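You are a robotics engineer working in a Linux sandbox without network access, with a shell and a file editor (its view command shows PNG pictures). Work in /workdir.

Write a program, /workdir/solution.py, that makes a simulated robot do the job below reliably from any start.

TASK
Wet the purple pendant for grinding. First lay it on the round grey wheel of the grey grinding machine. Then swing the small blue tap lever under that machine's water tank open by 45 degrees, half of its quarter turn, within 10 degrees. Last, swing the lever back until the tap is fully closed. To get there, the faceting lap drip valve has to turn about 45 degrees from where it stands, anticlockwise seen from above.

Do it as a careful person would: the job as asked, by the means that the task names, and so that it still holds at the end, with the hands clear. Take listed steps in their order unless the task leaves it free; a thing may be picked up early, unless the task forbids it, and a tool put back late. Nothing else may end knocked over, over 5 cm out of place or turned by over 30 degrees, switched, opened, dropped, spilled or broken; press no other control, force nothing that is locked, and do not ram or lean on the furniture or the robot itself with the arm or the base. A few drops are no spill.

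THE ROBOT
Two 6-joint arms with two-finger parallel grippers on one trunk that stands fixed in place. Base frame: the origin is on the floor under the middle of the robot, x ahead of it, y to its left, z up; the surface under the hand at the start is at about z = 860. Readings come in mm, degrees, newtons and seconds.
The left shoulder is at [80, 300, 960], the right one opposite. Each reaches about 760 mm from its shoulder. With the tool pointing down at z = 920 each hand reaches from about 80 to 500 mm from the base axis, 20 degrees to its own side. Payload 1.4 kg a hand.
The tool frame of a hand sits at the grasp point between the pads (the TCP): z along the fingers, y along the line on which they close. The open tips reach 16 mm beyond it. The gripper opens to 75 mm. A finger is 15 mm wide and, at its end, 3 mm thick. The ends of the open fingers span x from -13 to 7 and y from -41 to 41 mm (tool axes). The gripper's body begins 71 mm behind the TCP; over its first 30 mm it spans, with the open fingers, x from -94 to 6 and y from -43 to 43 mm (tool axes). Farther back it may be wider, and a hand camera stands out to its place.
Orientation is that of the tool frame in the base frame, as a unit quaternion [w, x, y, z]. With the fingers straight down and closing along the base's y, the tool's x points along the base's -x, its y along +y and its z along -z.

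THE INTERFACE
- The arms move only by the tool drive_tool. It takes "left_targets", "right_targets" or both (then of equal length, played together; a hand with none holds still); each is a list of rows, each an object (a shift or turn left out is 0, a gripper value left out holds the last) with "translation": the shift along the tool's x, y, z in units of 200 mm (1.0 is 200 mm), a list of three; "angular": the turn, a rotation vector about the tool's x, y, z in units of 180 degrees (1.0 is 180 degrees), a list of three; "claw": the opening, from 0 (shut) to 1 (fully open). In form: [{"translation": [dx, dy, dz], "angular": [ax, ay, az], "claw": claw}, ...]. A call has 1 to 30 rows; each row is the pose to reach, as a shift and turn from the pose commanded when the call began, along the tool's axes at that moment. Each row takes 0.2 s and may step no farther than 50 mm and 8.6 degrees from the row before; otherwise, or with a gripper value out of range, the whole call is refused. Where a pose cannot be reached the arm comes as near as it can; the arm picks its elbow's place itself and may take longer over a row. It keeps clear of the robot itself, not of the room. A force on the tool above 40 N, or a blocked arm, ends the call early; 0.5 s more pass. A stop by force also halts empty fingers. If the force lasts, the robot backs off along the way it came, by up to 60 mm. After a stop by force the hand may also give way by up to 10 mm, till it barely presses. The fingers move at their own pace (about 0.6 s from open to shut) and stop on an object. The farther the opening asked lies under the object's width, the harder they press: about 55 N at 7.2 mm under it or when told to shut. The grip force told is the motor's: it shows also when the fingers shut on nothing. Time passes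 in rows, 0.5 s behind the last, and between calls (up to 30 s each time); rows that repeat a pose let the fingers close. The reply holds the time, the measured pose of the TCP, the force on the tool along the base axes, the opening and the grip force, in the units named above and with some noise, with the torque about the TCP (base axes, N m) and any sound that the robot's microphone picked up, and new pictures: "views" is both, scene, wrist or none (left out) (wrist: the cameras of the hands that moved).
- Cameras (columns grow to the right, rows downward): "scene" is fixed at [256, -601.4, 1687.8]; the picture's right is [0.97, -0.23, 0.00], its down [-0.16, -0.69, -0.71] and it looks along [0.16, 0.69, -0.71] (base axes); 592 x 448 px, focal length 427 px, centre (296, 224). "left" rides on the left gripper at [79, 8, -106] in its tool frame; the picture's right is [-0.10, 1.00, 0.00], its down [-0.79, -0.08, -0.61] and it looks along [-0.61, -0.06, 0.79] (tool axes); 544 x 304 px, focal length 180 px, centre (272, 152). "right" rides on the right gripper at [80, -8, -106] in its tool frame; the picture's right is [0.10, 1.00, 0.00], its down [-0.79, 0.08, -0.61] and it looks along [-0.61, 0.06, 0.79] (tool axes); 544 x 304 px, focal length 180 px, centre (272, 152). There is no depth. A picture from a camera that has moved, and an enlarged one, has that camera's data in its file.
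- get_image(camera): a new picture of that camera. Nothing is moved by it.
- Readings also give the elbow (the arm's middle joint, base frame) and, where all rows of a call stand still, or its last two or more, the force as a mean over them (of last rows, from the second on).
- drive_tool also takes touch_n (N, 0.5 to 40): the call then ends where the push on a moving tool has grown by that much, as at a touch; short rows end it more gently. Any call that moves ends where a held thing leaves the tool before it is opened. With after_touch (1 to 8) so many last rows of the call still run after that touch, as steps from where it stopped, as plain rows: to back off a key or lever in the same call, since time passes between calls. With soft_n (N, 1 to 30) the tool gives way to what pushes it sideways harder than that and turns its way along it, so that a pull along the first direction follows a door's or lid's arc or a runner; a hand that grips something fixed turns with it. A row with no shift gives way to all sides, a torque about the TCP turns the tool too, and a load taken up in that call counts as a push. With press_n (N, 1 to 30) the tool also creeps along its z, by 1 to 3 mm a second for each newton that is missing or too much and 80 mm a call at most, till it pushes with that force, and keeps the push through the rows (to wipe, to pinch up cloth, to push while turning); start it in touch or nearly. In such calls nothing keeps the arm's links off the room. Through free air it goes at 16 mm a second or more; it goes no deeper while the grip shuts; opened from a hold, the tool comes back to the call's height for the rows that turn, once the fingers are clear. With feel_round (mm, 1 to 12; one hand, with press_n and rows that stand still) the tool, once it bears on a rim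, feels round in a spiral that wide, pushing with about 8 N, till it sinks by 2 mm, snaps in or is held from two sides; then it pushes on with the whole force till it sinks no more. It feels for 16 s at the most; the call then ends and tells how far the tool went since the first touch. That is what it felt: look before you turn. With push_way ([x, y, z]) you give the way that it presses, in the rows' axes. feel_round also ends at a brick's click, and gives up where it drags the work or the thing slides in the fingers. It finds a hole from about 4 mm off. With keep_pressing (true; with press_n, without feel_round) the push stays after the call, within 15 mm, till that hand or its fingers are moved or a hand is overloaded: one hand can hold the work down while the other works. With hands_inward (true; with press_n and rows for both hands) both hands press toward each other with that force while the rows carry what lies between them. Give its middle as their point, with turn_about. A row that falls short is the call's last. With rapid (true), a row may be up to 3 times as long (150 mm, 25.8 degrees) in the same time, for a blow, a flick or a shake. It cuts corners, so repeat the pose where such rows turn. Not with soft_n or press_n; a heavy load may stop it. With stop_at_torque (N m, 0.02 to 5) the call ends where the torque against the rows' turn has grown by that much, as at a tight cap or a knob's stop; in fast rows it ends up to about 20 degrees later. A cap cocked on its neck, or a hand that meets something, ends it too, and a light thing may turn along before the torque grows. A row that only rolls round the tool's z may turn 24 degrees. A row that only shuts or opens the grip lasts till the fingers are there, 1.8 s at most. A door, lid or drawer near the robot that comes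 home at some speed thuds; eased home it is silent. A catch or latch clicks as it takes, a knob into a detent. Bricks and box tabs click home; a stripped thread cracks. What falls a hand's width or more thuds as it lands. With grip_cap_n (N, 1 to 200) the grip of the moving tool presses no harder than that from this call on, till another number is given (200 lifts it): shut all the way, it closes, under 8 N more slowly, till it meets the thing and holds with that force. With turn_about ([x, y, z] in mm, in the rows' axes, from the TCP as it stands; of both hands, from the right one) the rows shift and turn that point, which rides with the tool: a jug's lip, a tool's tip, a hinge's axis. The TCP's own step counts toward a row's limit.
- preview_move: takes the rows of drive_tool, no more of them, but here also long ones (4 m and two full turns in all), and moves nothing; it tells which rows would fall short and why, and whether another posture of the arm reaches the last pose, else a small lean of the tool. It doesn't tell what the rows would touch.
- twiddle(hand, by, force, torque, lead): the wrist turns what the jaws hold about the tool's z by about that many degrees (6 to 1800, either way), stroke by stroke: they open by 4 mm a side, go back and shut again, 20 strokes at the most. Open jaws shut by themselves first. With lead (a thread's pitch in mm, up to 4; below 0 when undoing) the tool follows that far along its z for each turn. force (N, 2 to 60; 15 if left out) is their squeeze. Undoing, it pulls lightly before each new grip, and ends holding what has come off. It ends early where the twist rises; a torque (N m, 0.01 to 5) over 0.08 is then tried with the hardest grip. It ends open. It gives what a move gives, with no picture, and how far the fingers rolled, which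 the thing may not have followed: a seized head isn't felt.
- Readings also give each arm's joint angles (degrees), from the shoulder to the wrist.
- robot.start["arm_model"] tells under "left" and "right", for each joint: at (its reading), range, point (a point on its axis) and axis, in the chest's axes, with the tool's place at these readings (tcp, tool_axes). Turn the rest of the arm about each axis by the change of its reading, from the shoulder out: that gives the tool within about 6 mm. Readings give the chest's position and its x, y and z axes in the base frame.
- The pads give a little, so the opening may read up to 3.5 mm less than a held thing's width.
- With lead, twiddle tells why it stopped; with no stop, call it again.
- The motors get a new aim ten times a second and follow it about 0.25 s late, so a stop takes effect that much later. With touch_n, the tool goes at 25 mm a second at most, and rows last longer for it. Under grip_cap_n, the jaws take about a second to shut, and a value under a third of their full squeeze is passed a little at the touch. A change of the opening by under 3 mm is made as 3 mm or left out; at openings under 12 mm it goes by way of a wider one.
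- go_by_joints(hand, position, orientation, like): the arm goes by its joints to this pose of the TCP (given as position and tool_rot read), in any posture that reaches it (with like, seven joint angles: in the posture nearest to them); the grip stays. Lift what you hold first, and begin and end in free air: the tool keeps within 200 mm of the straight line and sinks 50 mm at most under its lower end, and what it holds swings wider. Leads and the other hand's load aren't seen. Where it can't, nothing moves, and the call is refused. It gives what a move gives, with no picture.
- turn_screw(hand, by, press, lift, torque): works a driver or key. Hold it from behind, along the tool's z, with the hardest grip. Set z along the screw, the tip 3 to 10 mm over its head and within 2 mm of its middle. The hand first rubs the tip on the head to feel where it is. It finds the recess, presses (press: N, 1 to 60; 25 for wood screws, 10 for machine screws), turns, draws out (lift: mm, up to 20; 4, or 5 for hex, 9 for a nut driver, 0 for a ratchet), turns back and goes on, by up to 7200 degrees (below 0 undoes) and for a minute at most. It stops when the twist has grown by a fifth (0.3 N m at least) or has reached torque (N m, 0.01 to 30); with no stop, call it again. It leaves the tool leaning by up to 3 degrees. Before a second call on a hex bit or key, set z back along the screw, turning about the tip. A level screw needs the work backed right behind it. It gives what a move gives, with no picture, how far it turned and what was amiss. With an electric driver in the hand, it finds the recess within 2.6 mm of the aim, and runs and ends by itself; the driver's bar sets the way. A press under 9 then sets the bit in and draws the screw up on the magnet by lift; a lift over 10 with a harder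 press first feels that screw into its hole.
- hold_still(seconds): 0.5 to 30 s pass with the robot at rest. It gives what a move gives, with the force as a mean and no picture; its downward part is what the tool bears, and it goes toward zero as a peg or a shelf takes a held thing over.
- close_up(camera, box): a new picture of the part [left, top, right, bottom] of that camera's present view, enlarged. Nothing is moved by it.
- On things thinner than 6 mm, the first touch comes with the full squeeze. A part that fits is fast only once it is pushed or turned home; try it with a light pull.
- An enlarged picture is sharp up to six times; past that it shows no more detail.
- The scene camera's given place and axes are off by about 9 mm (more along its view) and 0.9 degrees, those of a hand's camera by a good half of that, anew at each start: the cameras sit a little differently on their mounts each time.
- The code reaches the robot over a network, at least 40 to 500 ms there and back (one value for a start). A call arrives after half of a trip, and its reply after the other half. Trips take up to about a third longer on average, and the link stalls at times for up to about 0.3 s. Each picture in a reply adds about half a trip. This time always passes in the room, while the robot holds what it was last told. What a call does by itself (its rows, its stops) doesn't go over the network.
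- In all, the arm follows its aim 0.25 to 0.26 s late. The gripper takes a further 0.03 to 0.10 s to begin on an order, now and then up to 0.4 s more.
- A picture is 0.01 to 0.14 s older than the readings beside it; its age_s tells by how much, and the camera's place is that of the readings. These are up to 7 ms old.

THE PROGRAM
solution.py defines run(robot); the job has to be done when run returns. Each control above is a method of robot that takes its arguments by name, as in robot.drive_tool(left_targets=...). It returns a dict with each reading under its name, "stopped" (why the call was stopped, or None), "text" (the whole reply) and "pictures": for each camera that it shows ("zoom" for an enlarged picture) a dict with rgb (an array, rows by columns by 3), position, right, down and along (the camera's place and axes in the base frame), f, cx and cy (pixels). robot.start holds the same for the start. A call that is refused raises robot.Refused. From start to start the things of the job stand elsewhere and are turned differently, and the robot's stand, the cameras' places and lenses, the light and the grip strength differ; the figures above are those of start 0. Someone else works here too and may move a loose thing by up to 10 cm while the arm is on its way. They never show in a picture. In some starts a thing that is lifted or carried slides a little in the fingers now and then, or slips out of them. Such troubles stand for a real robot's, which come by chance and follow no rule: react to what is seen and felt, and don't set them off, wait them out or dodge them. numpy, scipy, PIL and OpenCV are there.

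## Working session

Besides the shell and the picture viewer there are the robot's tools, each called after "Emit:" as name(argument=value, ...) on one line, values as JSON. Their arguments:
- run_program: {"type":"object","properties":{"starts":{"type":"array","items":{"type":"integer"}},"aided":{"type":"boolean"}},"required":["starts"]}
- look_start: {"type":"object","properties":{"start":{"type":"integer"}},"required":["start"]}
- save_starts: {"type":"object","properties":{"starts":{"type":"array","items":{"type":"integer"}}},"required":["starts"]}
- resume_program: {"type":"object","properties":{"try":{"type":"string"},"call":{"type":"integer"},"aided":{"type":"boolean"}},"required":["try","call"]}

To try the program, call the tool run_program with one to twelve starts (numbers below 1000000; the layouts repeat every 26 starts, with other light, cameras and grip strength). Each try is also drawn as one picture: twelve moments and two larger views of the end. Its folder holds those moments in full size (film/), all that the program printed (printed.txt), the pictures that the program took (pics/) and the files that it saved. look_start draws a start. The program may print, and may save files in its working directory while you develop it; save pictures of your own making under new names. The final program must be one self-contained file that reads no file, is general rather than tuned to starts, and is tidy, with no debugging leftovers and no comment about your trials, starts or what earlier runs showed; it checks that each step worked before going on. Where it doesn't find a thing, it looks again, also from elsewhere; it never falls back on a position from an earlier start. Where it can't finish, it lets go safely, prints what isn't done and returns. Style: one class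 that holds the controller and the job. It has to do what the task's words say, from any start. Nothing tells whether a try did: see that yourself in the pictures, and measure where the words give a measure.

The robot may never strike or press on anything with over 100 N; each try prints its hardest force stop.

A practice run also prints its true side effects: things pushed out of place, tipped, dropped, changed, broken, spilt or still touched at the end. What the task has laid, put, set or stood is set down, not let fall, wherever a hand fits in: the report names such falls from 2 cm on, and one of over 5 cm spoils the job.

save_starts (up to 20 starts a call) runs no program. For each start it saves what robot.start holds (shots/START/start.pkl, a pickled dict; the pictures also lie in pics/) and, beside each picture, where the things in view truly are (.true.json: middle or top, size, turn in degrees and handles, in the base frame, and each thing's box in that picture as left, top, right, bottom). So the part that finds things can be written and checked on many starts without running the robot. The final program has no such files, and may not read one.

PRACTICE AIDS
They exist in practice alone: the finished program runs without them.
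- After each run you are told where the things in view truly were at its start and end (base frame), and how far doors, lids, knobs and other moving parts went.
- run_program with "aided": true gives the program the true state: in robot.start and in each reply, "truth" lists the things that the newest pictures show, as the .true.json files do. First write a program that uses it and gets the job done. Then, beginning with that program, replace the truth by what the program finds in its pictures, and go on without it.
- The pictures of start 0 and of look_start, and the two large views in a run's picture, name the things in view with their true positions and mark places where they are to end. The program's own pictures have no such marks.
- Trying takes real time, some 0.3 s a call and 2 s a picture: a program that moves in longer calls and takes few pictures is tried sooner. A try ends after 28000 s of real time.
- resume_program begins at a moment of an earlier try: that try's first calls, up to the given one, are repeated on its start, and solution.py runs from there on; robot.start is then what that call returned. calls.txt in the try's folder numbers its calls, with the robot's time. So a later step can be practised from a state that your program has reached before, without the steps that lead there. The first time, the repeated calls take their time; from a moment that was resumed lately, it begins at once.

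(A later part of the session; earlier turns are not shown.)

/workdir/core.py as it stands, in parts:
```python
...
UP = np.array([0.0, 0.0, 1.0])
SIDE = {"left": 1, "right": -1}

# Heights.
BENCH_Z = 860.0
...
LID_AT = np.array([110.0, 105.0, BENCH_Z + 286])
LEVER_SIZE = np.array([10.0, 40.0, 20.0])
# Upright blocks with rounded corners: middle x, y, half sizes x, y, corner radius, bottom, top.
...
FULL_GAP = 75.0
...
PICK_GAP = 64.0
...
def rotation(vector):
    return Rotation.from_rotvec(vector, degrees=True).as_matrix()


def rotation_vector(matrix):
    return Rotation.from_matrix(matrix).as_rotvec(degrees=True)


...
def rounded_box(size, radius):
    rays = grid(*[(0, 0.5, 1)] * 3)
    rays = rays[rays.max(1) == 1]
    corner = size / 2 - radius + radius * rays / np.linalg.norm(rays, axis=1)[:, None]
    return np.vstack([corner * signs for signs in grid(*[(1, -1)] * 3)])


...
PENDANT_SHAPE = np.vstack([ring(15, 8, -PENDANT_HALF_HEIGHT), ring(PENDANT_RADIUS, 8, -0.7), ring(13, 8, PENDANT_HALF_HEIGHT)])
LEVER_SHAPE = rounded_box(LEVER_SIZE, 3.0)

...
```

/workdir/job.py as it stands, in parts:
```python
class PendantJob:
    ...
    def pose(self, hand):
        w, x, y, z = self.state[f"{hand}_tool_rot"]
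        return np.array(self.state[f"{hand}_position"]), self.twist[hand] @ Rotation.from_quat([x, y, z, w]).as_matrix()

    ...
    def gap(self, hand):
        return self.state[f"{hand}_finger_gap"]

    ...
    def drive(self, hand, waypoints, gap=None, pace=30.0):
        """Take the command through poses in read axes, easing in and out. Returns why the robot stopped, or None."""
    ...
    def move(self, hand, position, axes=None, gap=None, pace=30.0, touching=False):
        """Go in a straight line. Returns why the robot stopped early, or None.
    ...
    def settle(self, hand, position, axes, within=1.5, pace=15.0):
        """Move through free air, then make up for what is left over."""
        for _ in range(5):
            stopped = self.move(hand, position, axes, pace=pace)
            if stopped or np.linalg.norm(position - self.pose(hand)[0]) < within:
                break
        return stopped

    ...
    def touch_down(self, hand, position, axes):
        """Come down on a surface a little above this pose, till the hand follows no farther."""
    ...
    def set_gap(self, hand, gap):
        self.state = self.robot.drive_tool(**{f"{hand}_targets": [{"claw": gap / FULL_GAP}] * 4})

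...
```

```bash
cd /workdir && cat job.py
```

```text
class PendantJob:
    """Arm control, looking, and the three steps of the job."""

    def __init__(self, robot):
        self.robot = robot
        self.state = robot.start
        self.chains = {hand: arm_chain(robot.start, hand) for hand in SIDE}
        self.twist = {hand: np.eye(3) for hand in SIDE}        # takes a hand's read axes to its true ones
        self.aim = {hand: self.pose(hand) for hand in SIDE}    # the pose last commanded
        self.lags = {hand: np.zeros((2, 6)) for hand in SIDE}  # of each joint, turning down and turning up
        self.eyes = {}                # hand: its camera's place and axes in the tool frame, as calibrated
        self.scene_lift = 0.0         # correction of the scene camera's height
        self.parked = set()
        self.wheel = None             # middle of the wheel's top, as the scene camera has it
        self.yaw = None               # of the machine
        self.sticks = []
        self.holder = None            # the hand that holds the pendant
        self.rest = None              # a pose in which that hand can set it down
        self.undone = ["lay the pendant on the wheel", "open the tap by 45 degrees", "close the tap"]

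    # Arms

    def pose(self, hand):
        w, x, y, z = self.state[f"{hand}_tool_rot"]
        return np.array(self.state[f"{hand}_position"]), self.twist[hand] @ Rotation.from_quat([x, y, z, w]).as_matrix()

    def level_by(self, hand, centre, turn):
        """Correct the hand's axes by the seen pose of a thing that lies level. Returns that pose, corrected."""
        position, fix = self.pose(hand)[0], levelled(turn[:, 2]).T
        self.twist[hand] = fix @ self.twist[hand]
        return position + fix @ (centre - position), fix @ turn

    def gap(self, hand):
        return self.state[f"{hand}_finger_gap"]

    def force(self, hand):
        return np.array(self.state[f"{hand}_force"])

    def shoulder(self, hand):
        return self.chains[hand]["point"][0]

    def joints(self, hand, position, axes):
        """Joint angles for a pose in the hand's true axes."""
        read = np.delete(self.state[f"{hand}_joint angles"], 2)
        return inverse(self.chains[hand], position, self.twist[hand].T @ axes, read)[0]

    def can_reach(self, hand, position, axes):
        """Whether the arm gets to this pose with its elbow still bent and no joint near its end."""
        chain, margins = self.chains[hand], (np.array([5, 5, 22, 5, 5, 5]), 5)
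        return inverse(chain, position, self.twist[hand].T @ axes, np.array([chain["at"][0], 40, 70, 20, 90, 0]), margins)[1]

    def drive(self, hand, waypoints, gap=None, pace=30.0):
        """Take the command through poses in read axes, easing in and out. Returns why the robot stopped, or None."""
        origin, frame = self.aim[hand]
        path = [np.zeros(6)]
        for position, axes in waypoints:
            leg = np.append(frame.T @ (position - origin), rotation_vector(frame.T @ axes)) - path[-1]
            count = int(np.ceil(max(np.linalg.norm(leg[:3]) / pace, np.linalg.norm(leg[3:]) / 5.3, 1)))
            path += list(path[-1] + np.outer(1 - np.cos(np.pi * np.arange(1, count + 1) / count), leg / 2))
        rows = [{"translation": (row[:3] / 200).tolist(), "angular": (row[3:] / 180).tolist()} for row in path[1:] + path[-1:]]
        if gap is not None:
            rows[0]["claw"] = gap / FULL_GAP
        self.parked.discard(hand)
        self.state = self.robot.drive_tool(**{f"{hand}_targets": rows})
        position, axes = self.pose(hand)
        self.aim[hand] = (position, self.twist[hand].T @ axes) if self.state["stopped"] else waypoints[-1]
        return self.state["stopped"]

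    def move(self, hand, position, axes=None, gap=None, pace=30.0, touching=False):
        """Go in a straight line. Returns why the robot stopped early, or None.

        Friction makes each joint lag behind its command. The lags are learnt in free air and added in advance.
        """
        chain, lags = self.chains[hand], self.lags[hand]
        here, now = self.pose(hand)
        start, goal = self.joints(hand, here, now), self.joints(hand, position, now if axes is None else axes)
        aimed = inverse(chain, *self.aim[hand], start)[0]
        ways = np.array([goal < start - 0.05, goal > start + 0.05])
        lag = np.select(ways, lags, np.clip(aimed - start, lags.min(0), lags.max(0)))
        stopped = self.drive(hand, [forward(chain, angles + lag)[:2] for angles in (start, goal)], gap, pace)
        if not stopped and not touching:
            lags[:] = np.where(ways, np.clip(goal + lag - self.joints(hand, *self.pose(hand)), -4, 4), lags)
        return stopped

    def settle(self, hand, position, axes, within=1.5, pace=15.0):
        """Move through free air, then make up for what is left over."""
        for _ in range(5):
            stopped = self.move(hand, position, axes, pace=pace)
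            if stopped or np.linalg.norm(position - self.pose(hand)[0]) < within:
                break
        return stopped

    def nudge(self, hand, shift):
        """Shift the command, whatever the hand does: against a thing, that changes the push on it."""
        position, axes = self.aim[hand]
        return self.drive(hand, [(position + shift, axes)], pace=10.0)

    def touch_down(self, hand, position, axes):
        """Come down on a surface a little above this pose, till the hand follows no farther."""
        stopped = self.move(hand, position, axes, pace=5.0, touching=True)
        for _ in range(2):
            height = self.pose(hand)[0][2]
            stopped = stopped or self.nudge(hand, -3 * UP)
            if stopped or height - self.pose(hand)[0][2] < 1:
                break
        return stopped

    def set_gap(self, hand, gap):
        self.state = self.robot.drive_tool(**{f"{hand}_targets": [{"claw": gap / FULL_GAP}] * 4})

    def rise(self, hand, z=TRAVEL_Z, pace=30.0):
        here = self.pose(hand)[0]
        return self.move(hand, np.append(here[:2], z), pace=pace) if here[2] < z - 10 else None

    def park(self, hand, swing=35.0):
        """Fold the arm back, out of the way of the other one and of the scene camera."""
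        azimuth = SIDE[hand] * swing
        place = np.append((self.shoulder(hand) + yawed(azimuth) @ [290, 0, 0])[:2], TRAVEL_Z + 20)
        self.rise(hand)
        self.move(hand, place, attitude(azimuth, PICK_TILT))
        self.parked.add(hand)

    def clearance(self, position, axes, gap, floor, behind=-20.0):
        """Least distance of the hand (from so far behind its TCP) from all that is known to rise above the floor."""
        points = hand_envelope(gap)
        points = (position + points[points[:, 2] < -behind] @ axes.T - self.wheel * [1, 1, 0]) @ yawed(self.yaw)
        sticks = [(*((stick - self.wheel) @ yawed(self.yaw))[:2], 0, 0, 15, BENCH_Z, STICK_Z) for stick in self.sticks]
        return min(block_distance(points, block).min() for block in [*MACHINE_BLOCKS, *sticks] if block[-1] > floor + 5)

    # Cameras

    def corrected(self, camera, picture):
        if camera == "scene":
            return {**picture, "position": picture["position"] + UP * self.scene_lift}
        position, axes = self.pose(camera)
        place, view = self.eyes[camera]
        return {**picture, "position": position + axes @ place, **dict(zip(("right", "down", "along"), (axes @ view).T))}

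    def whole_view(self, camera):
        return self.corrected(camera, self.robot.get_image(camera=camera)["pictures"][camera])

    def close_view(self, camera, point, radius):
        """A picture enlarged so that it just shows this radius round the point."""
        view = self.corrected(camera, self.robot.start["pictures"][camera])
        size = np.array(view["rgb"].shape[1::-1])
        half = size / 2 * np.clip(2 * radius * view["f"] / max(depth_of(view, point), 1) / size[1], 1 / 6, 1)
        middle = np.clip(project(view, point), half, size - half)
        box = np.round([*(middle - half), *(middle + half)]).astype(int).tolist()
        return self.corrected(camera, self.robot.close_up(camera=camera, box=box)["pictures"]["zoom"])

    def calibrate(self, hand):
        """Find out where the hand's camera sits relative to the fingers, trying several backgrounds."""
        if hand in self.eyes:
            return
        height, width = self.robot.start["pictures"][hand]["rgb"].shape[:2]
        box = [width // 2 - 90, height // 2 - 50, width // 2 + 90, height // 2 + 50]
        home, axes = self.pose(hand)
        fits = []
        for swing, nod in ((0, 0), (0, 15), (0, -15), (15, 8), (-15, -25)):
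            if fits:
                self.move(hand, home, yawed(swing) @ axes @ rotation([0, nod, 0]))
            picture = self.robot.close_up(camera=hand, box=box)["pictures"]["zoom"]
            position, turn, share = fit_fingers(picture, *self.pose(hand), self.gap(hand))
            fits.append((share, turn.T @ (picture["position"] - position), turn.T @ camera_axes(picture)))
            if share > 0.8:
                break
        share, *eye = max(fits, key=lambda fit: fit[0])
        if share < 0.55:
            raise RuntimeError(f"the {hand} camera doesn't show its fingers clearly")
        self.eyes[hand] = eye

    def measure(self, camera, colour, shape, guess, turns, spread, radius=34.0):
        """Pose of a coloured solid that lies near the guess, or None if its outline isn't seen well enough."""
        for _ in range(2):
            picture = self.close_view(camera, guess, radius)
            depth = max(depth_of(picture, guess), 60)
            patches = blobs(picture, colour, 40 * (picture["f"] / depth) ** 2, 1.3)[:2]
            fits = [fit_solid(picture, mask, shape, depth, turns, spread) for _, _, mask in patches]
            fits = [fit for fit in fits if fit and abs(depth_of(picture, fit[0]) - depth) < 30 + 0.25 * depth]
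            if not fits:
                return None
            guess, turn, share = max(fits, key=lambda fit: fit[2])
            if share > 0.8 or np.linalg.norm(project(picture, guess) - np.array(picture["rgb"].shape[1::-1]) / 2) < 40:
                break
        return (guess, turn) if share > 0.4 else None

    def measure_pendant(self, camera, guess, turn=None, lean=6.0):
        turns = [yawed(yaw) for yaw in (0, 15, 30)] if turn is None else [turn]
        if camera == "scene":
            return self.measure(camera, PURPLE, PENDANT_SHAPE, guess, turns, (30, 30, 5, lean, lean, 30))
        return self.measure(camera, PURPLE, PENDANT_SHAPE, guess, turns, (40, 40, 40, lean, lean, 30))

    def floor_under(self, point):
        local = (point - self.wheel) @ yawed(self.yaw)
        if np.hypot(*local[:2]) < PAN_RADIUS:
            return WHEEL_Z
        return DECK_Z if (np.abs(local[:2] - DECK[:2]) < DECK[2:4]).all() else BENCH_Z

    def spot_pendant(self, picture):
        """Rough place of the largest purple patch that is within reach and not too big for the pendant."""
        for area, pixel, _ in blobs(picture, PURPLE, 12):
            for floor in (WHEEL_Z, DECK_Z, BENCH_Z):
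                place = at_height(picture, pixel, floor + PENDANT_HALF_HEIGHT)
                if self.floor_under(place) >= floor:
                    break
            size = area * (depth_of(picture, place) / picture["f"]) ** 2
            if 80 < size < 2600 and place[0] > 0 and min(np.linalg.norm(place - self.shoulder(hand)) for hand in SIDE) < 750:
                return place
        return None

    def note_sticks(self, picture):
        """Note the dop sticks, which would topple at a touch, by their red and blue wax tips."""
        for area, pixel, _ in blobs(picture, RED) + blobs(picture, BLUE):
            tip = at_height(picture, pixel, STICK_Z - 8)
            fresh = all(np.linalg.norm(tip - stick) > 12 for stick in self.sticks)
            small = 40 < area * (depth_of(picture, tip) / picture["f"]) ** 2 < 450
            if fresh and small and self.floor_under(tip) == BENCH_Z and np.linalg.norm(tip - self.wheel) < 500:
                self.sticks.append(tip)

    def scene_views(self):
        """Pictures of the scene, with the arms moved to other places in between."""
        yield self.whole_view("scene")
        for swing in (35.0, 0.0, 60.0):
            for hand in SIDE:
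                self.park(hand, swing)
            yield self.whole_view("scene")

    def survey(self):
        """Lift the hands off the bench and find the machine and what stands round it."""
        for hand in SIDE:
            here, axes = self.pose(hand)
            self.rise(hand, BENCH_Z + 115)
            self.move(hand, np.append(here[:2], TRAVEL_Z + 20), attitude(heading(-axes[:, 0]), PICK_TILT))
        self.park("right")
        for picture in self.scene_views():
            spotted = spot_machine(picture)
            if not spotted:
                continue
            wheel, yaw = spotted
            wheel, _, share = fit_wheel(self.close_view("scene", wheel, 115), wheel, 20, (30, 30, 10, 0.7, 0.7, 0.7))
            lever = self.measure("scene", BLUE, LEVER_SHAPE, wheel + yawed(yaw) @ (LEVER_AT - UP * WHEEL_Z), [yawed(yaw)],
                                 (20, 20, 0.5, 0.5, 0.5, 20))
            if share > 0.6 and lever:
                self.scene_lift = WHEEL_Z - wheel[2]
                self.wheel = wheel + UP * self.scene_lift
                self.yaw = wrapped(heading(lever[0] - wheel) - heading(LEVER_AT))
                self.note_sticks(self.corrected("scene", self.robot.start["pictures"]["scene"]))
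                return
        raise RuntimeError("the grinding machine isn't in view")

    def find_pendant(self):
        """Place and yaw of the pendant by the scene camera or, failing that, by a hand's."""
        for picture in self.scene_views():
            self.note_sticks(picture)
            place = self.spot_pendant(picture)
            found = None if place is None else self.measure_pendant("scene", place, lean=1.0)
            if found:
                return found[0], heading(found[1][:, 0])
        for hand in SIDE:
            self.make_ready(hand)
            for azimuth in SIDE[hand] * np.array([-35, 10]):
                place = np.append((self.shoulder(hand) + yawed(azimuth) @ [320, 0, 0])[:2], TRAVEL_Z + 60)
                self.move(hand, place, attitude(azimuth, 25))
                found = self.sight_pendant(hand)
                if found:
                    return found[0], heading(found[1][:, 0])
        raise RuntimeError("the purple pendant isn't in view")

    def sight_pendant(self, hand):
        place = self.spot_pendant(self.whole_view(hand))
        return None if place is None else self.measure_pendant(hand, place)

    def make_ready(self, hand):
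        for other in SIDE:
            if other != hand and other not in self.parked:
                self.park(other)
        self.rise(hand)
        if self.gap(hand) < FULL_GAP - 2:
            self.set_gap(hand, FULL_GAP)
        self.calibrate(hand)

    # The pendant

    def plan_laying(self, hand, wheel):
        """Azimuth and tilt for setting the pendant down: as steep as the reach allows, the camera clear of the machine."""
        radial = heading(wheel - self.shoulder(hand))
        options = []
        for swing in (0, -10, 10, -20, 20):
            for tilt in np.arange(PICK_TILT, 63, 2.5):
                axes = attitude(radial + swing, tilt)
                offset = yawed(radial + swing) @ [-LAY_RADIUS, 0, 0] - axes @ TIP
                if self.can_reach(hand, wheel + offset + UP * 25, axes):
                    room = self.clearance(self.wheel + offset, axes, 55, BENCH_Z, behind=50)
                    options.append((min(room, 15) - 0.4 * tilt - 0.1 * abs(swing), radial + swing, tilt))
                    break
        return max(options)[1:] if options else None

    def plan_pick(self, place, yaw):
        """Hand, azimuth and tilt that take the pendant by two flat sides with the most room round the hand."""
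        floor = self.floor_under(place)
        options = []
        for hand in SIDE:
            if not self.plan_laying(hand, self.wheel):
                continue
            radial = heading(place - self.shoulder(hand))
            for step in range(32):
                azimuth = yaw + 22.5 + step * 11.25
                swing, skew = abs(wrapped(azimuth - radial)), abs(wrapped(step * 11.25, 45))
                for tilt in np.arange(PICK_TILT, 49 if floor == BENCH_Z else 59, 3) if swing < 50 else ():
                    axes = attitude(azimuth, tilt)
                    path = [place + yawed(azimuth) @ [-back, 0, up - PENDANT_HALF_HEIGHT] - axes @ TIP
                            for back, up in ((0, 0), (4, 20), (25, 55), (45, 95))]
                    if self.can_reach(hand, path[0], axes) and self.can_reach(hand, path[2], axes):
                        room = min(self.clearance(position, axes, PICK_GAP, floor) for position in path)
                        merit = min(room, 30) + min(room, 10) - 0.25 * swing - 0.7 * skew + 5 * SIDE[hand]
                        options.append((merit, hand, wrapped(azimuth), tilt))
                        break
        if not options:
            raise RuntimeError("no hand reaches both the pendant and the wheel")
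        return max(options)[1:]

    def close_in(self, hand, place, azimuth, tilt):
        """Bring the open fingers down round the pendant, looking on the way. False if it is lost or was moved."""
        axes = attitude(azimuth, tilt)
        for back in (90, 70, 50, 30):
            hover = np.append((place + yawed(azimuth) @ [-back, 0, 0])[:2], TRAVEL_Z)
            if self.can_reach(hand, hover, axes):
                break
        self.move(hand, hover, axes, PICK_GAP)
        again = self.spot_pendant(self.whole_view("scene"))
        if again is not None and np.linalg.norm((again - place)[:2]) > 20:
            return False
        found = self.sight_pendant(hand)
        if not found or np.linalg.norm(found[0] - place) > 75:
            return False
        for back, up, slack in ((25, 55, 30), (4, 22, 15), (0, 6, 8), (0, -1, 6)):
            centre, turn = self.level_by(hand, *found)
            if up > 10:
                skew = wrapped(heading(turn[:, 0]) + 22.5 - azimuth, 45)
                axes = attitude(azimuth + (skew if abs(skew) < 9 else 0), tilt)
            position = centre + yawed(azimuth) @ [-back, 0, up - PENDANT_HALF_HEIGHT] - axes @ TIP
            if self.settle(hand, position, axes, within=1 + up / 6) if up > 0 else self.touch_down(hand, position, axes):
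                return False
            found = self.measure_pendant(hand, centre, turn)
            if not found or np.linalg.norm(found[0] - centre) > slack:
                return False
        return True

    def holds(self, hand):
        return 1.4 * PENDANT_RADIUS < self.gap(hand) < 2.2 * PENDANT_RADIUS

    def pick_up(self):
        """One attempt to get the pendant into a hand."""
        place, yaw = self.find_pendant()
        hand, azimuth, tilt = self.plan_pick(place, yaw)
        self.make_ready(hand)
        if self.close_in(hand, place, azimuth, tilt):
            self.rest = self.pose(hand)
            self.set_gap(hand, 0)
            if self.holds(hand):
                self.holder = hand
                if not self.move(hand, self.pose(hand)[0] + UP * 25, pace=10) and self.holds(hand):
                    return True
        self.let_go()
        self.rise(hand)
        return False

    def let_go(self):
        """Set the pendant back where it was taken, if a hand still has it, and open that hand."""
        hand, self.holder = self.holder, None
        if hand is None:
            return
        if self.holds(hand):
            position, axes = self.rest
            if np.linalg.norm((position - self.pose(hand)[0])[:2]) > 15:
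                self.rise(hand)
                self.move(hand, np.append(position[:2], TRAVEL_Z), axes, pace=20)
            self.settle(hand, position, axes, within=2.5)
        self.set_gap(hand, PICK_GAP)
        self.rise(hand)

    def measure_wheel(self, hand, guess, reach, lean):
        centre, turn, share = fit_wheel(self.close_view(hand, guess, 75), guess, reach, (40, 40, 40, lean, lean, 0.1))
        return self.level_by(hand, centre, turn)[0] if share > 0.5 else None

    def lay_down(self):
        """Carry the pendant to the wheel and set it down there. False if it slipped or doesn't lie on the wheel."""
        hand = self.holder
        azimuth, tilt = self.plan_laying(hand, self.wheel)
        front = np.append((self.wheel + yawed(azimuth) @ [-170, 0, 0])[:2], TRAVEL_Z + 10)
        if self.rise(hand, pace=20) or self.move(hand, front, attitude(azimuth, tilt), pace=20):
            return False
        wheel = self.measure_wheel(hand, self.wheel, 45, 5.0)
        if wheel is None:
            raise RuntimeError("the hand's camera doesn't show the wheel clearly")
        azimuth, tilt = self.plan_laying(hand, wheel) or (azimuth, tilt)
        axes = attitude(azimuth, tilt)
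        held = (TIP + attitude(0, PICK_TILT).T @ UP * PENDANT_HALF_HEIGHT, attitude(-22.5, PICK_TILT).T)
        for up in (28, 8, -1):
            if not self.holds(hand):
                return False
            position, now = self.pose(hand)
            found = self.measure_pendant(hand, position + now @ held[0], now @ held[1], lean=20.0)
            if found:
                held = (now.T @ (found[0] - position), now.T @ found[1])
            lowest = (np.vstack([held[0] + PENDANT_SHAPE @ held[1].T, TIP]) - held[0]) @ axes[2]
            position = wheel + yawed(azimuth) @ [-LAY_RADIUS, 0, up - lowest.min()] - axes @ held[0]
            if self.settle(hand, position, axes, within=1 + up / 6) if up > 0 else self.touch_down(hand, position, axes):
                return False
            closer = self.measure_wheel(hand, wheel, 12, 2.0) if up > 10 else None
            wheel = wheel if closer is None else closer
        self.holder = None
        self.set_gap(hand, PICK_GAP)
        self.move(hand, self.pose(hand)[0] + UP * 45, pace=15)
        self.move(hand, front, pace=20)
        return self.lies_on_wheel(hand, wheel)

    def lies_on_wheel(self, hand, wheel):
        wheel, found = self.measure_wheel(hand, wheel, 30, 3.0), self.sight_pendant(hand)
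        if wheel is None or not found:
            return False
        offset = found[0] - wheel
        return np.hypot(*offset[:2]) < WHEEL_RADIUS - 15 and abs(offset[2] - PENDANT_HALF_HEIGHT) < 5

    def lay_pendant(self):
        for _ in range(8):
            if self.pick_up() and self.lay_down():
                return
            self.let_go()
        raise RuntimeError("the pendant didn't get onto the wheel")

    # The tap

    def plan_push(self):
        """Hand and tool axes for pushing the lever: the fingers a little from the left, their camera beside them."""
        for tilt in range(70, 89, 3):
            for hand in SIDE:
                for swing in (-12, -16, -20):
                    axes = attitude(self.yaw + swing, tilt, 90)
                    if self.can_reach(hand, self.pivot + yawed(self.yaw) @ [25, -10, 10] - axes @ TIP, axes):
                        return hand, axes
        raise RuntimeError("no hand reaches the tap lever")

    def measure_lever(self, hand, lean=0.7):
        """Update the lever's pivot and angle from the hand's camera. Returns its axes."""
        for radius in (32.0, 70.0):
            turns = [self.tap_axes @ yawed(self.angle + more) for more in (0, -15, 15)]
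            found = self.measure(hand, BLUE, LEVER_SHAPE, self.pivot, turns, (40, 40, 40, lean, lean, 30), radius)
            if found:
                self.pivot = found[0]
                self.angle = wrapped(heading(self.tap_axes.T @ found[1][:, 0]), 180)
                return found[1]
        raise RuntimeError("the hand's camera doesn't show the tap lever")

    def tip_at_tap(self, hand, point=TIP):
        """Where a point of the hand is, in the frame of the closed lever."""
        position, axes = self.pose(hand)
        return self.tap_axes.T @ (position + axes @ point - self.pivot)

    def tip_to(self, hand, local, point=TIP, **options):
        """Take a point of the hand to a place given in the frame of the closed lever."""
        position = self.pivot + self.tap_axes @ local - self.push_axes @ point
        if self.settle(hand, position, self.push_axes, **options):
            raise RuntimeError("the hand met something at the tap")

    def face_tap(self):
        """Bring the shut fingers in front of the lever and take its present angle as closed."""
        self.pivot = self.wheel + yawed(self.yaw) @ (LEVER_AT - UP * WHEEL_Z)
        self.tap_axes, self.angle = yawed(self.yaw), 0.0
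        hand, self.push_axes = self.plan_push()
        self.make_ready(hand)
        self.move(hand, self.pivot + self.tap_axes @ [-210, 25, 30], self.push_axes, 0.0)
        for local in ((-105, 0, 15), (-55, -3, 5), LOOK_AT_TAP):
            self.tip_to(hand, local, within=-local[0] / 10, pace=25)
            turn = self.measure_lever(hand, 4.0)
            self.pivot, self.tap_axes = self.level_by(hand, self.pivot, turn)
            self.angle = 0.0
        return hand

    def grip_on_lever(self, opening):
        """How the hand bears on the lever at its present angle: the hand's point, its place, the way to push.

        To open, the fingers' corner pushes the far end's face. To close, their flat end takes the near end's corner.
        """
        if opening:
            return TIP, yawed(self.angle) @ [-LEVER_SIZE[0] / 2 - 1, -PUSH_RADIUS, 0], self.angle - 8
        return END_FACE, yawed(self.angle) @ [-2, 17, 0] + [-4, 0, 0], 0.3 * self.angle - 5

    def swing_lever(self, hand, goal):
        """Push the lever towards the goal in short steps that the camera checks, then draw back.

        The arm is stiff only along its length, so the fingers would skid off a slanting face. The command
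        therefore leads them sideways, in step with the force.
        """
        opening = goal > max(self.angle, 0)
        point, place, _ = self.grip_on_lever(opening)
        self.tip_to(hand, (LOOK_AT_TAP[0] + 4, place[1], 0), point, within=3.0)
        for off in (11, 3.5):
            self.tip_to(hand, self.grip_on_lever(opening)[1] - [off, 0, 0], point, within=1.2 + off / 10)
            self.measure_lever(hand)
        radial = heading(self.tap_axes.T @ (self.pivot - self.shoulder(hand)))
        frame = self.tap_axes @ yawed(radial)
        slack, idle = self.aim[hand][0] - self.pose(hand)[0], self.force(hand) @ frame[:, 0]
        lead, push, stalls = np.zeros(3), 0.0, 0
        for _ in range(45):
            left = goal - self.angle if opening else self.angle - goal
            point, place, way = self.grip_on_lever(opening)
            miss = yawed(-radial) @ (place - self.tip_at_tap(hand, point))
            skid = (yawed(radial - self.angle * opening) @ miss)[1]
            if stalls > 1 or (goal > 0 and left < 3) or abs(skid) > 8 or np.linalg.norm(self.force(hand)) > 36:
                break
            push = max(idle - self.force(hand) @ frame[:, 0], 0.8 * push)
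            slant = np.radians(np.clip(way - radial + 5 * skid, -10, 45))
            step = np.clip([0, min(push * np.tan(slant) / SIDE_STIFFNESS, 45), 0] + 0.7 * miss - lead, -8, 8)
            step[0] = np.clip(0.09 * left, 0.8 if goal > 0 else 1.5, 2.0)
            angle = self.angle
            if self.nudge(hand, frame @ step):
                lead[:] = 0
                break
            lead = (self.aim[hand][0] - self.pose(hand)[0] - slack) @ frame
            self.measure_lever(hand)
            stalls = stalls + 1 if not opening and angle - 0.7 < self.angle < 5 and push > 3 else 0
        self.nudge(hand, -frame @ (lead * [0.6, 1, 1]))
        self.move(hand, self.pose(hand)[0] - frame[:, 0] * 12, pace=8, touching=True)
        self.tip_to(hand, (LOOK_AT_TAP[0], self.tip_at_tap(hand)[1], 3), within=5.0)
        self.tip_to(hand, LOOK_AT_TAP, within=4.0)
        self.measure_lever(hand)

    def turn_lever(self, hand, goal, low, high):
        for _ in range(5):
            self.swing_lever(hand, goal)
            if low < self.angle < high:
                return
        raise RuntimeError(f"the tap lever stays at {self.angle:.0f} degrees")

    def work_tap(self):
        hand = self.face_tap()
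        self.turn_lever(hand, OPEN_ANGLE, OPEN_ANGLE - 5, OPEN_ANGLE + 7)
        self.undone.pop(0)
        self.state = self.robot.hold_still(seconds=2.0)
        self.turn_lever(hand, 0.0, -10.0, 2.0)
        self.undone.pop(0)
        self.tip_to(hand, [-200, 25, 30], within=10, pace=30)
        self.park(hand, 0.0)

    def run(self):
        try:
            self.survey()
            self.lay_pendant()
            self.undone.pop(0)
            self.work_tap()
        except (RuntimeError, self.robot.Refused) as trouble:
            print(f"Stopped: {trouble}. Not done: {'; '.join(self.undone)}.")
            self.let_go()


def run(robot):
    PendantJob(robot).run()
```

```bash
cd /workdir && cat dev.py mk.sh tr.sh lev.sh; ls; ls runs
```

```text
import pickle, traceback, sys
np.set_printoptions(suppress=True, precision=1, linewidth=200)
LOG = []; TXT = []; MOV = []
def say(*a): TXT.append(' '.join(str(x) for x in a))
def _fmt(r):
    if isinstance(r, tuple): return '(' + ', '.join(_fmt(x) for x in r) + ')'
    if isinstance(r, np.ndarray) and r.shape == (3, 3): return 'R' + str(Rotation.from_matrix(r).as_euler('xyz', degrees=True))
    if isinstance(r, (float, np.floating)): return '%.2f' % r
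    return str(r)
def _wrapf(name):
    f = globals()[name]
    def g(*a, **k):
        r = f(*a, **k); say('      ', name, 'pic', len(LOG) - 1, _fmt(r)); return r
    globals()[name] = g
for _n in ('fit_solid', 'fit_wheel', 'fit_fingers', 'spot_machine'): _wrapf(_n)
class Spy:
    def __init__(s, robot): s.r = robot; s.start = robot.start; s.Refused = robot.Refused; s.n = 0; s.job = None; s.truth = {}; s.target = None
    def __getattr__(s, name):
        f = getattr(s.r, name)
        def g(**k):
            r = f(**k); s.n += 1
            for t in r.get('truth') or []:
                if 'valve' in t['name']: s.truth['valve'] = t['now']
            for c, p in (r.get('pictures') or {}).items():
                cam = k.get('camera', c)
                q = s.job.corrected(cam, p) if cam == 'scene' or cam in s.job.eyes else p
                LOG.append(dict(tag=f'{cam} c{s.n}', pic={**q, 'rgb': None}, call=s.n, cam=cam, truth=r.get('truth'), state={a: b for a, b in s.job.state.items() if a not in ('pictures', 'truth', 'arm_model')}))
            if name == 'drive_tool':
                h = 'left' if 'left_targets' in k else 'right'
                MOV.append((h, k[h + '_targets'][-1], {a: b for a, b in r.items() if a.startswith(h)}))
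                extra = [l for l in r['text'].split('\n') if not l.startswith(('left_', 'right_', 'chest', 'time_s', 'left joints', 'right joints', 'truth'))]
                say('  c%d t%.1f' % (s.n, r['time_s']), h[0], 'd', np.array(k[h + '_targets'][-1].get('translation', [0, 0, 0.])) @ s.job.aim[h][1].T * 200, 'at', np.array(r[h + '_position']), 'err', (np.array(r[h + '_position']) - s.target if s.target is not None else '[]'), 'F', r[h + '_force'], 'gap', r[h + '_finger_gap'], 'el', r[h + '_joint angles'][3], r['stopped'] or '', extra or '')
            return r
        return g
def _wrapm(name):
    f = getattr(PendantJob, name)
    def g(self, *a, **k):
        r = f(self, *a, **k)
        more = ''
        if name == 'measure_lever': more = 'angle %.1f true %s tip %s' % (self.angle, self.robot.truth.get('valve'), self.tip_at_tap(a[0])); r0 = None
        elif name == 'measure_pendant' and r and a[0] != 'scene':
            p, R = self.pose(a[0]); more = 'centre-tip %s' % ((r[0] - p - R @ TIP) @ levelled(r[1][:, 2]) @ yawed(heading(-R[:, 0]))); r0 = None
        elif name == 'survey': more = '%s yaw %.1f lift %.1f sticks %s' % (self.wheel, self.yaw, self.scene_lift, self.sticks); r0 = None
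        else: r0 = r
        say('#', name, _fmt(r0) if r0 is not None else '', more); return r
    setattr(PendantJob, name, g)
for _n in DEV_TRACE: _wrapm(_n)
_mv = PendantJob.move
def _move(self, hand, position, *a, **k):
    self.robot.target = position
    r = _mv(self, hand, position, *a, **k); self.robot.target = None
    return r
PendantJob.move = _move
def run(robot):
    spy = Spy(robot); job = PendantJob(spy); spy.job = job
    try:
        DEV_HOOK(job)
        job.run()
    except Exception:
        traceback.print_exc(file=sys.stdout)
    finally:
        open('dev.txt', 'w').write('\n'.join(TXT) + '\n'); pickle.dump(LOG, open('log.pkl', 'wb')); pickle.dump((robot.start['arm_model'], {a: b for a, b in robot.start.items() if a.startswith(('left', 'right', 'chest'))}, MOV), open('mov.pkl', 'wb'))
#!/bin/bash
# mk.sh [final] ; hook.py optional
cd /workdir
if [ "$1" = final ]; then cat core.py job.py > solution.py; else
{ cat core.py job.py; echo; echo "DEV_TRACE=[n for n in 'survey find_pendant plan_pick plan_laying close_in pick_up lay_down lies_on_wheel measure_wheel plan_push measure_lever measure_pendant swing_lever face_tap let_go'.split() if hasattr(PendantJob,n)]"; echo "def DEV_HOOK(job): pass"; [ -n "$1" ] && cat $1; cat dev.py; } > solution.py; fi
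python3 -c "import solution"
#!/bin/bash
grep -v 'fit_solid\|let_go\|plan_laying' $1/dev.txt | sed -E 's/ +/ /g; s/ el [0-9.]+//; s/ at \[[^]]*\]//; s/# measure_(lever|pendant)/  >/; s/ t[0-9.]+ [lr] d//; s/angle //; s/\[ /[/g; s/ err \[\]//; s/gap /g/; s/,//g' | awk '/^  >/{printf "%s",$0;next}{printf "\n%s",$0}'; echo
#!/bin/bash
sed -n '/plan_push/,$p' $1/dev.txt | grep -E '^  c|measure_lever|swing_lever|face_tap' | sed -E 's/ +/ /g; s/ gap [0-9.]+//; s/ at \[[^]]*\]//; s/ el [0-9.]+//; s/# measure_lever/  >/; s/ t[0-9.]+ [lr] d//; s/angle //; s/\[ /[/g' | awk '/^  >/{printf "%s",$0;next}{printf "\n%s",$0}'
a.png
an1.py
b.png
core.py
dbg.py
dev.py
ex.py
geo.py
hook1.py
job.py
kin.py
lev.sh
levfit.py
m0.png
m1.png
m2.png
m3.png
m4.png
mk.sh
mont.py
ov.py
pics
runs
shots
showfit.py
showlog.py
solution.py
start0
t1.py
t2.py
t3.py
t4.py
t5.py
t6.py
t7.py
t8.py
t9.py
tab.py
tr.sh
002_start1
004_start11
004_start18
004_start23
004_start4
005_start20
006_start20
007_start20
008_start20
009_start20
009_start6
010_start20
010_start6
011_start6
```

```bash
cd /workdir && ./tr.sh runs/011_start6 | cut -c1-220
```

```text
 c1 [-0. 0. 89.] err [-0.7 0.1 -3.1] F [-0.3 0.2 -2.6] g74.9 
 c2 [-0.7 -0. 67. ] err [-2.7 -0.4 2.7] F [0.5 -0.7 1.7] g74.9 
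 c3 [0.1 0.2 89.7] err [-1.2 -0.2 -5.8] F [-2.9 0.8 -2.5] g74.9 
 c4 [-1.1 -0. 69.4] err [-1.5 0. 2.6] F [2.0 -0.9 1.4] g74.9 
 c5 [-100. -169.2 -3.2] err [2.3 -1.9 1.8] F [-0.5 -0.1 -0.1] g74.9 
 spot_machine pic 0 ([646.9 98.6 954. ] 357.00)
 fit_wheel pic 1 ([655.2 98.5 954. ] R[-0.8 -0.1 0. ] 0.99)
# survey [655.2 98.5 954. ] yaw -0.7 lift 0.0 sticks [array([408.6 -130.6 968. ]) array([502.8 -129.7 968. ]) array([735.7 -377.7 968. ])]  > ([395.2 109.1 869.8] R[-0.6 0.1 -18.3]) 
# find_pendant ([395.2 109.1 869.8] -18.32) 
# plan_pick (left -40.82 45.00) 
 fit_fingers pic 5 ([307. 301.4 1041.6] R[-180. 45.2 179.3] 0.85)
 c12 [23.4 -133.3 -18.3] err [1.1 1.3 1.4] F [-1.1 1.0 -1.2] g64.0   > centre-tip [81.6 6.6 -130.2]
 c16 [43.9 -30.1 -87.3] err [0. -0.9 1.9] F [0.0 -0.7 1.9] g64.0   > centre-tip [24.9 0.8 -50.2]
 c18 [15.3 -13. -35.2] err [-1.4 1.3 -0.5] F [-1.0 1.2 0.9] g64.0   > centre-tip [6.9 -0.9 -14.3]
 c20 [4.2 -5.2 -15.4] err [-0. 0. -0.6] F [0.4 1.1 2.4] g64.0   > centre-tip [0.1 -0.3 1.7]
 c22 [-0.2 -0.3 -6.3] err [0.6 -0.5 2.1] F [0.4 0.8 2.6] g64.0 
 c23 [-0. 0. -3.] F [-2.2 3.1 5.6] g64.0   > centre-tip [-1.9 -0.2 6. ]
# close_in True 
 c25 [0. 0. 0.] F [-1.4 1.4 4.5] g36.0 
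 c26 [4.1 -2.1 34.6] err [-1.1 0.1 -4.1] F [1.1 0.8 -2.7] g36.0 
# pick_up True 
 c27 [-1.7 0.6 114.7] err [0.2 -0.4 -1.2] F [0.8 0.7 -2.2] g36.0 
 c28 [100.7 37.5 2.3] err [-0.5 0.3 -1.7] F [-0.8 -0.2 1.0] g36.0 
 fit_wheel pic 13 ([657.8 107.9 959.5] R[0.7 0.3 0. ] 0.78)
# measure_wheel [658.2 107. 961. ]   > centre-tip [-2.6 0.1 6. ]
 c31 [127.5 -33.6 -23.8] err [-0.3 -1.2 2.5] F [-7.7 1.3 -3.2] g36.0 
 fit_wheel pic 15 ([658.9 106.9 962.1] R[0.1 0. 0. ] 0.88)
# measure_wheel [658.9 106.8 962.1]   > centre-tip [-2.7 0. 6.1]
 c34 [1.2 1. -9.4] err [1. 0.3 -2.6] F [7.5 -3.1 2.3] g36.0 
 c35 [-2.5 -5. 2.6] err [-0.1 -2.1 -0. ] F [5.4 -1.0 1.0] g36.0   > centre-tip [-2.8 0. 6.2]
 c37 [0.8 3.2 -9.1] err [0.6 -0.1 2.7] F [7.0 -2.5 0.9] g36.0 
 c38 [-0. 0. -3.] F [7.4 -3.9 2.9] g36.0 
 c39 [0. 0. 0.] F [0.6 -0.5 -1.4] g64.0 
 c40 [3.5 -1.2 35.9] err [0.9 0.2 -0.5] F [-6.8 2.2 -3.6] g64.0 
 c41 [-133.8 35.3 15.7] err [1. 2.3 2.5] F [3.8 -1.2 1.2] g64.0 
 fit_wheel pic 18 ([657.3 104.1 961.7] R[-0.1 -0. 0. ] 0.88)
# measure_wheel [657.2 104.2 961.5]   > centre-tip [133.3 8.3 -46.9]
# lies_on_wheel True 
# lay_down True 
# plan_push (left R[110. 0. 77.3]) 
 c45 [0. 0. 0.] F [4.1 -0.1 1.6] g74.9 
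 c46 [15.3 45.9 42.7] err [-1.9 -2.9 2.1] F [2.6 -1.4 1.3] g0.0 
 c47 [95.7 -29.4 -13.2] err [2.2 -1.3 5.1] F [-5.1 0.7 -0.8] g0.0   > -8.2 true 0.0 tip [-108. -11.2 8.6]
 c50 [51.8 16.5 -13.9] err [-1.3 1.4 -3.2] F [-4.6 1.5 0.9] g0.0   > 2.7 true 0.0 tip [-59.7 1.8 -3.1]
 c52 [21.8 -8.3 5.4] err [0.4 2.5 -0.5] F [-4.9 2.8 -0.3] g0.0   > 5.3 true 0.0 tip [-29.4 -0.6 1.4]
# face_tap left 
 c54 [-3. -15.3 -0.7] err [-0.1 0.6 -1.6] F [-5.6 2.3 -0.5] g0.0 
 c55 [15.5 0.7 1.4] err [-0.3 -1.4 0.6] F [-5.8 1.1 -0.7] g0.0   > -0.1 true 0.0 tip [-17.3 -17.2 0.6]
 c57 [7.9 4.1 -0.7] err [-0.1 0.6 -1. ] F [-6.3 1.2 -0.2] g0.0   > 0.6 true 0.0 tip [-9.1 -12.3 -1.4]
 c59 [1.9 -0.5 1. ] F [-7.5 1.6 -1.0] g0.0   > 1.0 true 0.2 tip [-7.9 -12.3 -0.7]
 c61 [2. -0.4 0.3] F [-10.9 1.3 -0.7] g0.0   > 1.0 true 0.3 tip [-7.8 -12.4 -0.7]
 c63 [1.9 -0.8 -0.1] F [-12.8 2.5 0.7] g0.0   > 1.3 true 0.3 tip [-7.6 -12.5 -0.7]
 c65 [1.9 -0.5 -0.2] F [-13.6 2.6 0.0] g0.0   > 1.1 true 0.4 tip [-7.8 -12.4 -0.6]
 c67 [1.8 -1.3 -0.3] F [-14.5 2.2 0.2] g0.0   > 2.8 true 2.0 tip [-7.3 -12.6 -0.6]
 c69 [2.2 0.9 -0.1] F [-15.9 2.5 -0.3] g0.0   > 10.2 true 9.3 tip [-5.4 -13.1 -0.7]
 c71 [2.8 4.3 0.2] F [-15.0 1.9 0.7] g0.0   > 17.3 true 16.2 tip [-3.7 -13.3 -0.8]
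 c73 [2.8 4.4 0.1] F [-16.0 1.4 -0.1] g0.0   > 26.2 true 24.7 tip [-1.1 -13.6 -1. ]
 c75 [3.1 7.6 0.3] F [-13.2 -0.1 0.6] g0.0   > 34.9 true 33.3 tip [1.6 -13.9 -0.9]
 c77 [2.3 7.7 0.3] F [-10.8 -0.5 0.3] g0.0   > 43.7 true 41.7 tip [5.7 -15.1 -1.7]
 c79 [-6.4 -20.8 -0.8] F [-1.5 -0.7 1.5] g0.0 
 c80 [-18. -2.5 9.5] err [0.4 -1.3 -3.8] F [10.3 -3.2 0.6] g0.0 
 c81 [-30.1 -0.9 3.3] err [0.4 -0.1 -3.7] F [5.6 -0.3 0.5] g0.0 
 c82 [0.7 16.9 3.7] err [-0.9 0.4 0.4] F [8.1 -3.0 1.2] g0.0   > 43.3 true 41.8 tip [-37.3 -0.1 2.7]
# swing_lever 
 c85 [11. 15.6 -11.5] err [-0.4 -0.5 1. ] F [-4.8 1.3 0.5] g0.0 
 c86 [3.3 0.7 -4.5] err [-0.4 -0.6 -2.9] F [-4.7 0.6 -1.6] g0.0 
 c87 [-1.8 2.4 21.8] err [0.7 1.2 1.7] F [1.3 -1.1 -2.4] g0.0   > 43.5 true 41.8 tip [-26.4 17.9 1.9]
 c89 [9. -2. -21.8] err [0.2 -0.2 1.6] F [-5.8 0.3 -1.4] g0.0 
 c90 [-0.3 0.8 -1.6] err [0. 0.2 -0.6] F [-5.8 1.1 -0.6] g0.0   > 43.2 true 41.7 tip [-20.5 18. 0.9]
 c92 [1.9 -0.8 -0.6] F [-9.1 2.1 -1.2] g0.0   > 43.2 true 41.7 tip [-20.1 18. 0.9]
 c94 [2.5 2.8 -0.3] F [-9.9 0.8 -0.5] g0.0   > 43.1 true 41.7 tip [-20. 17.9 0.9]
 c96 [2.1 0.6 -0.1] F [-13.2 1.6 0.2] g0.0   > 43.0 true 41.6 tip [-19.9 17.9 0.9]
 c98 [2.6 3.2 -0.3] F [-15.7 0.2 0.1] g0.0   > 43.0 true 41.5 tip [-19.8 17.8 0.9]
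 c100 [2.5 2.8 -0.1] F [-16.9 -0.1 0.6] g0.0   > 42.9 true 41.4 tip [-19.6 17.7 0.8]
 c102 [2.4 2.2 0.2] F [-13.7 0.6 1.7] g0.0   > 25.1 true 23.6 tip [-14.8 21.9 0.5]
 c104 [1. -5.8 0.3] F [-12.2 2.1 2.1] g0.0   > 17.2 true 15.7 tip [-12.3 23.4 0.4]
 c106 [1.1 -2.5 0.1] F [-13.3 1.6 1.0] g0.0   > 9.0 true 7.8 tip [-9.5 24.6 0.3]
 c108 [1.1 -2.4 -0.1] F [-11.9 3.1 0.4] g0.0   > 4.4 true 3.4 tip [-8. 25.2 0.4]
 c110 [1.2 -2. 0.2] F [-13.6 2.9 0.4] g0.0   > 0.7 true -0.0 tip [-8. 26.7 0.8]
 c112 [0.8 -4. -0.4] F [-15.9 2.6 0.8] g0.0   > 0.7 true -0.0 tip [-7.7 26.4 0.7]
 c114 [0.8 -4. 0.2] F [-14.9 3.9 1.0] g0.0   > 0.8 true -0.0 tip [-8.2 26.7 0.9]
 c116 [-3.6 12. 0.4] F [-3.7 -2.0 3.7] g0.0 
 c117 [-18.5 3.5 16.2] err [1. -0.9 0.7] F [5.9 -2.1 1.5] g0.0 
 c118 [-16.3 3.9 0.8] err [0.4 0.4 1.7] F [5.0 -1.5 0.2] g0.0 
 c119 [1.5 -39.5 -15.4] err [-0.8 0.1 -1.2] F [-4.5 2.5 -0.4] g0.0   > -0.2 true 0.0 tip [-35.9 -5.1 0.8]
# swing_lever 
 c121 [-168.1 35.3 39.3] err [1.1 0.6 6.2] F [2.9 -1.1 1.0] g0.0 
 c122 [-153.1 95.2 -51.1] err [0.7 -0.1 5.1] F [0.8 -1.2 -3.0] g0.0 
```

View /workdir/start0/pics/000_scene.png

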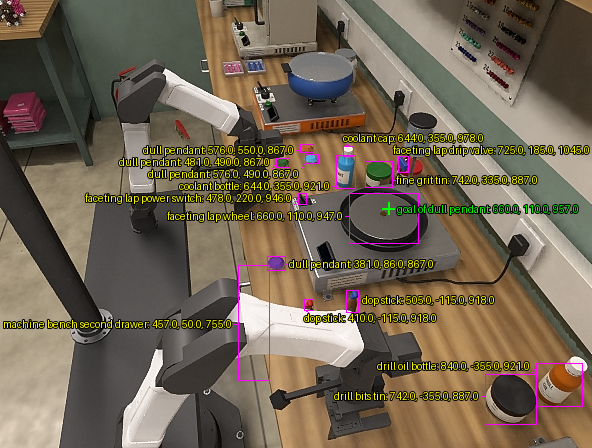

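```bash
cd /workdir && cp core.py core_v1.py && cp job.py job_v1.py && python3 - <<'EOF'
import re
c=open('core.py').read(); j=open('job.py').read()
c=c.replace("LEVER_SIZE = np.array([10.0, 40.0, 20.0])","LEVER_SIZE = np.array([9.85, 40.0, 19.6])")
c=c.replace("rounded_box(LEVER_SIZE, 3.0)","rounded_box(LEVER_SIZE, 2.95)")
old=j[j.index("    def drive(self"):j.index("    def move(self")]
new='''    def drive(self, hand, waypoints, gap=None, pace=30.0):
        """Take the command through poses in read axes, easing in and out. Returns why the robot stopped, or None."""
        path = [self.aim[hand]]
        for position, axes in waypoints:
            origin, frame = path[-1]
            shift, turn = position - origin, rotation_vector(frame.T @ axes)
            count = int(np.ceil(max(np.linalg.norm(shift) / pace, np.linalg.norm(turn) / 5.3, 1)))
            shares = (1 - np.cos(np.pi * np.arange(1, count + 1) / count)) / 2
            path += [(origin + share * shift, frame @ rotation(share * turn)) for share in shares]
        path = path[1:] + path[-1:]
        self.parked.discard(hand)
        for first in range(0, len(path), MOST_ROWS):
            (origin, frame), poses = self.aim[hand], path[first:first + MOST_ROWS]
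            rows = [{"translation": (frame.T @ (position - origin) / 200).tolist(),
                     "angular": (rotation_vector(frame.T @ axes) / 180).tolist()} for position, axes in poses]
            if gap is not None:
                rows[0]["claw"] = gap / FULL_GAP
            self.state = self.robot.drive_tool(**{f"{hand}_targets": rows})
            if self.state["stopped"]:
                position, axes = self.pose(hand)
                self.aim[hand] = position, self.twist[hand].T @ axes
                return self.state["stopped"]
            self.aim[hand] = poses[-1]
        return None

'''
j=j.replace(old,new)
c=c.replace('SIDE = {"left": 1, "right": -1}\n','SIDE = {"left": 1, "right": -1}\nMOST_ROWS = 30\n')
j=j.replace("for up in (28, 8, -1):","for up in (28, 8, 0.5):")
j=j.replace("""            if self.settle(hand, position, axes, within=1 + up / 6) if up > 0 else self.touch_down(hand, position, axes):
                return False
            closer""","""            if self.settle(hand, position, axes, within=1 + up / 6) if up > 1 else self.move(hand, position, axes, pace=5, touching=True):
                return False
            closer""")
j=j.replace("""        self.set_gap(hand, PICK_GAP)
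        self.move(hand, self.pose(hand)[0] + UP * 45, pace=15)""","""        self.set_gap(hand, self.gap(hand) + 16)
        self.move(hand, self.pose(hand)[0] + UP * 45, pace=15)""")
j=j.replace("(goal > 0 and left < 3)","(goal > 0 and left < 1.5)")
open('core.py','w').write(c); open('job.py','w').write(j)
EOF
./mk.sh
```

```text
(no output)
```

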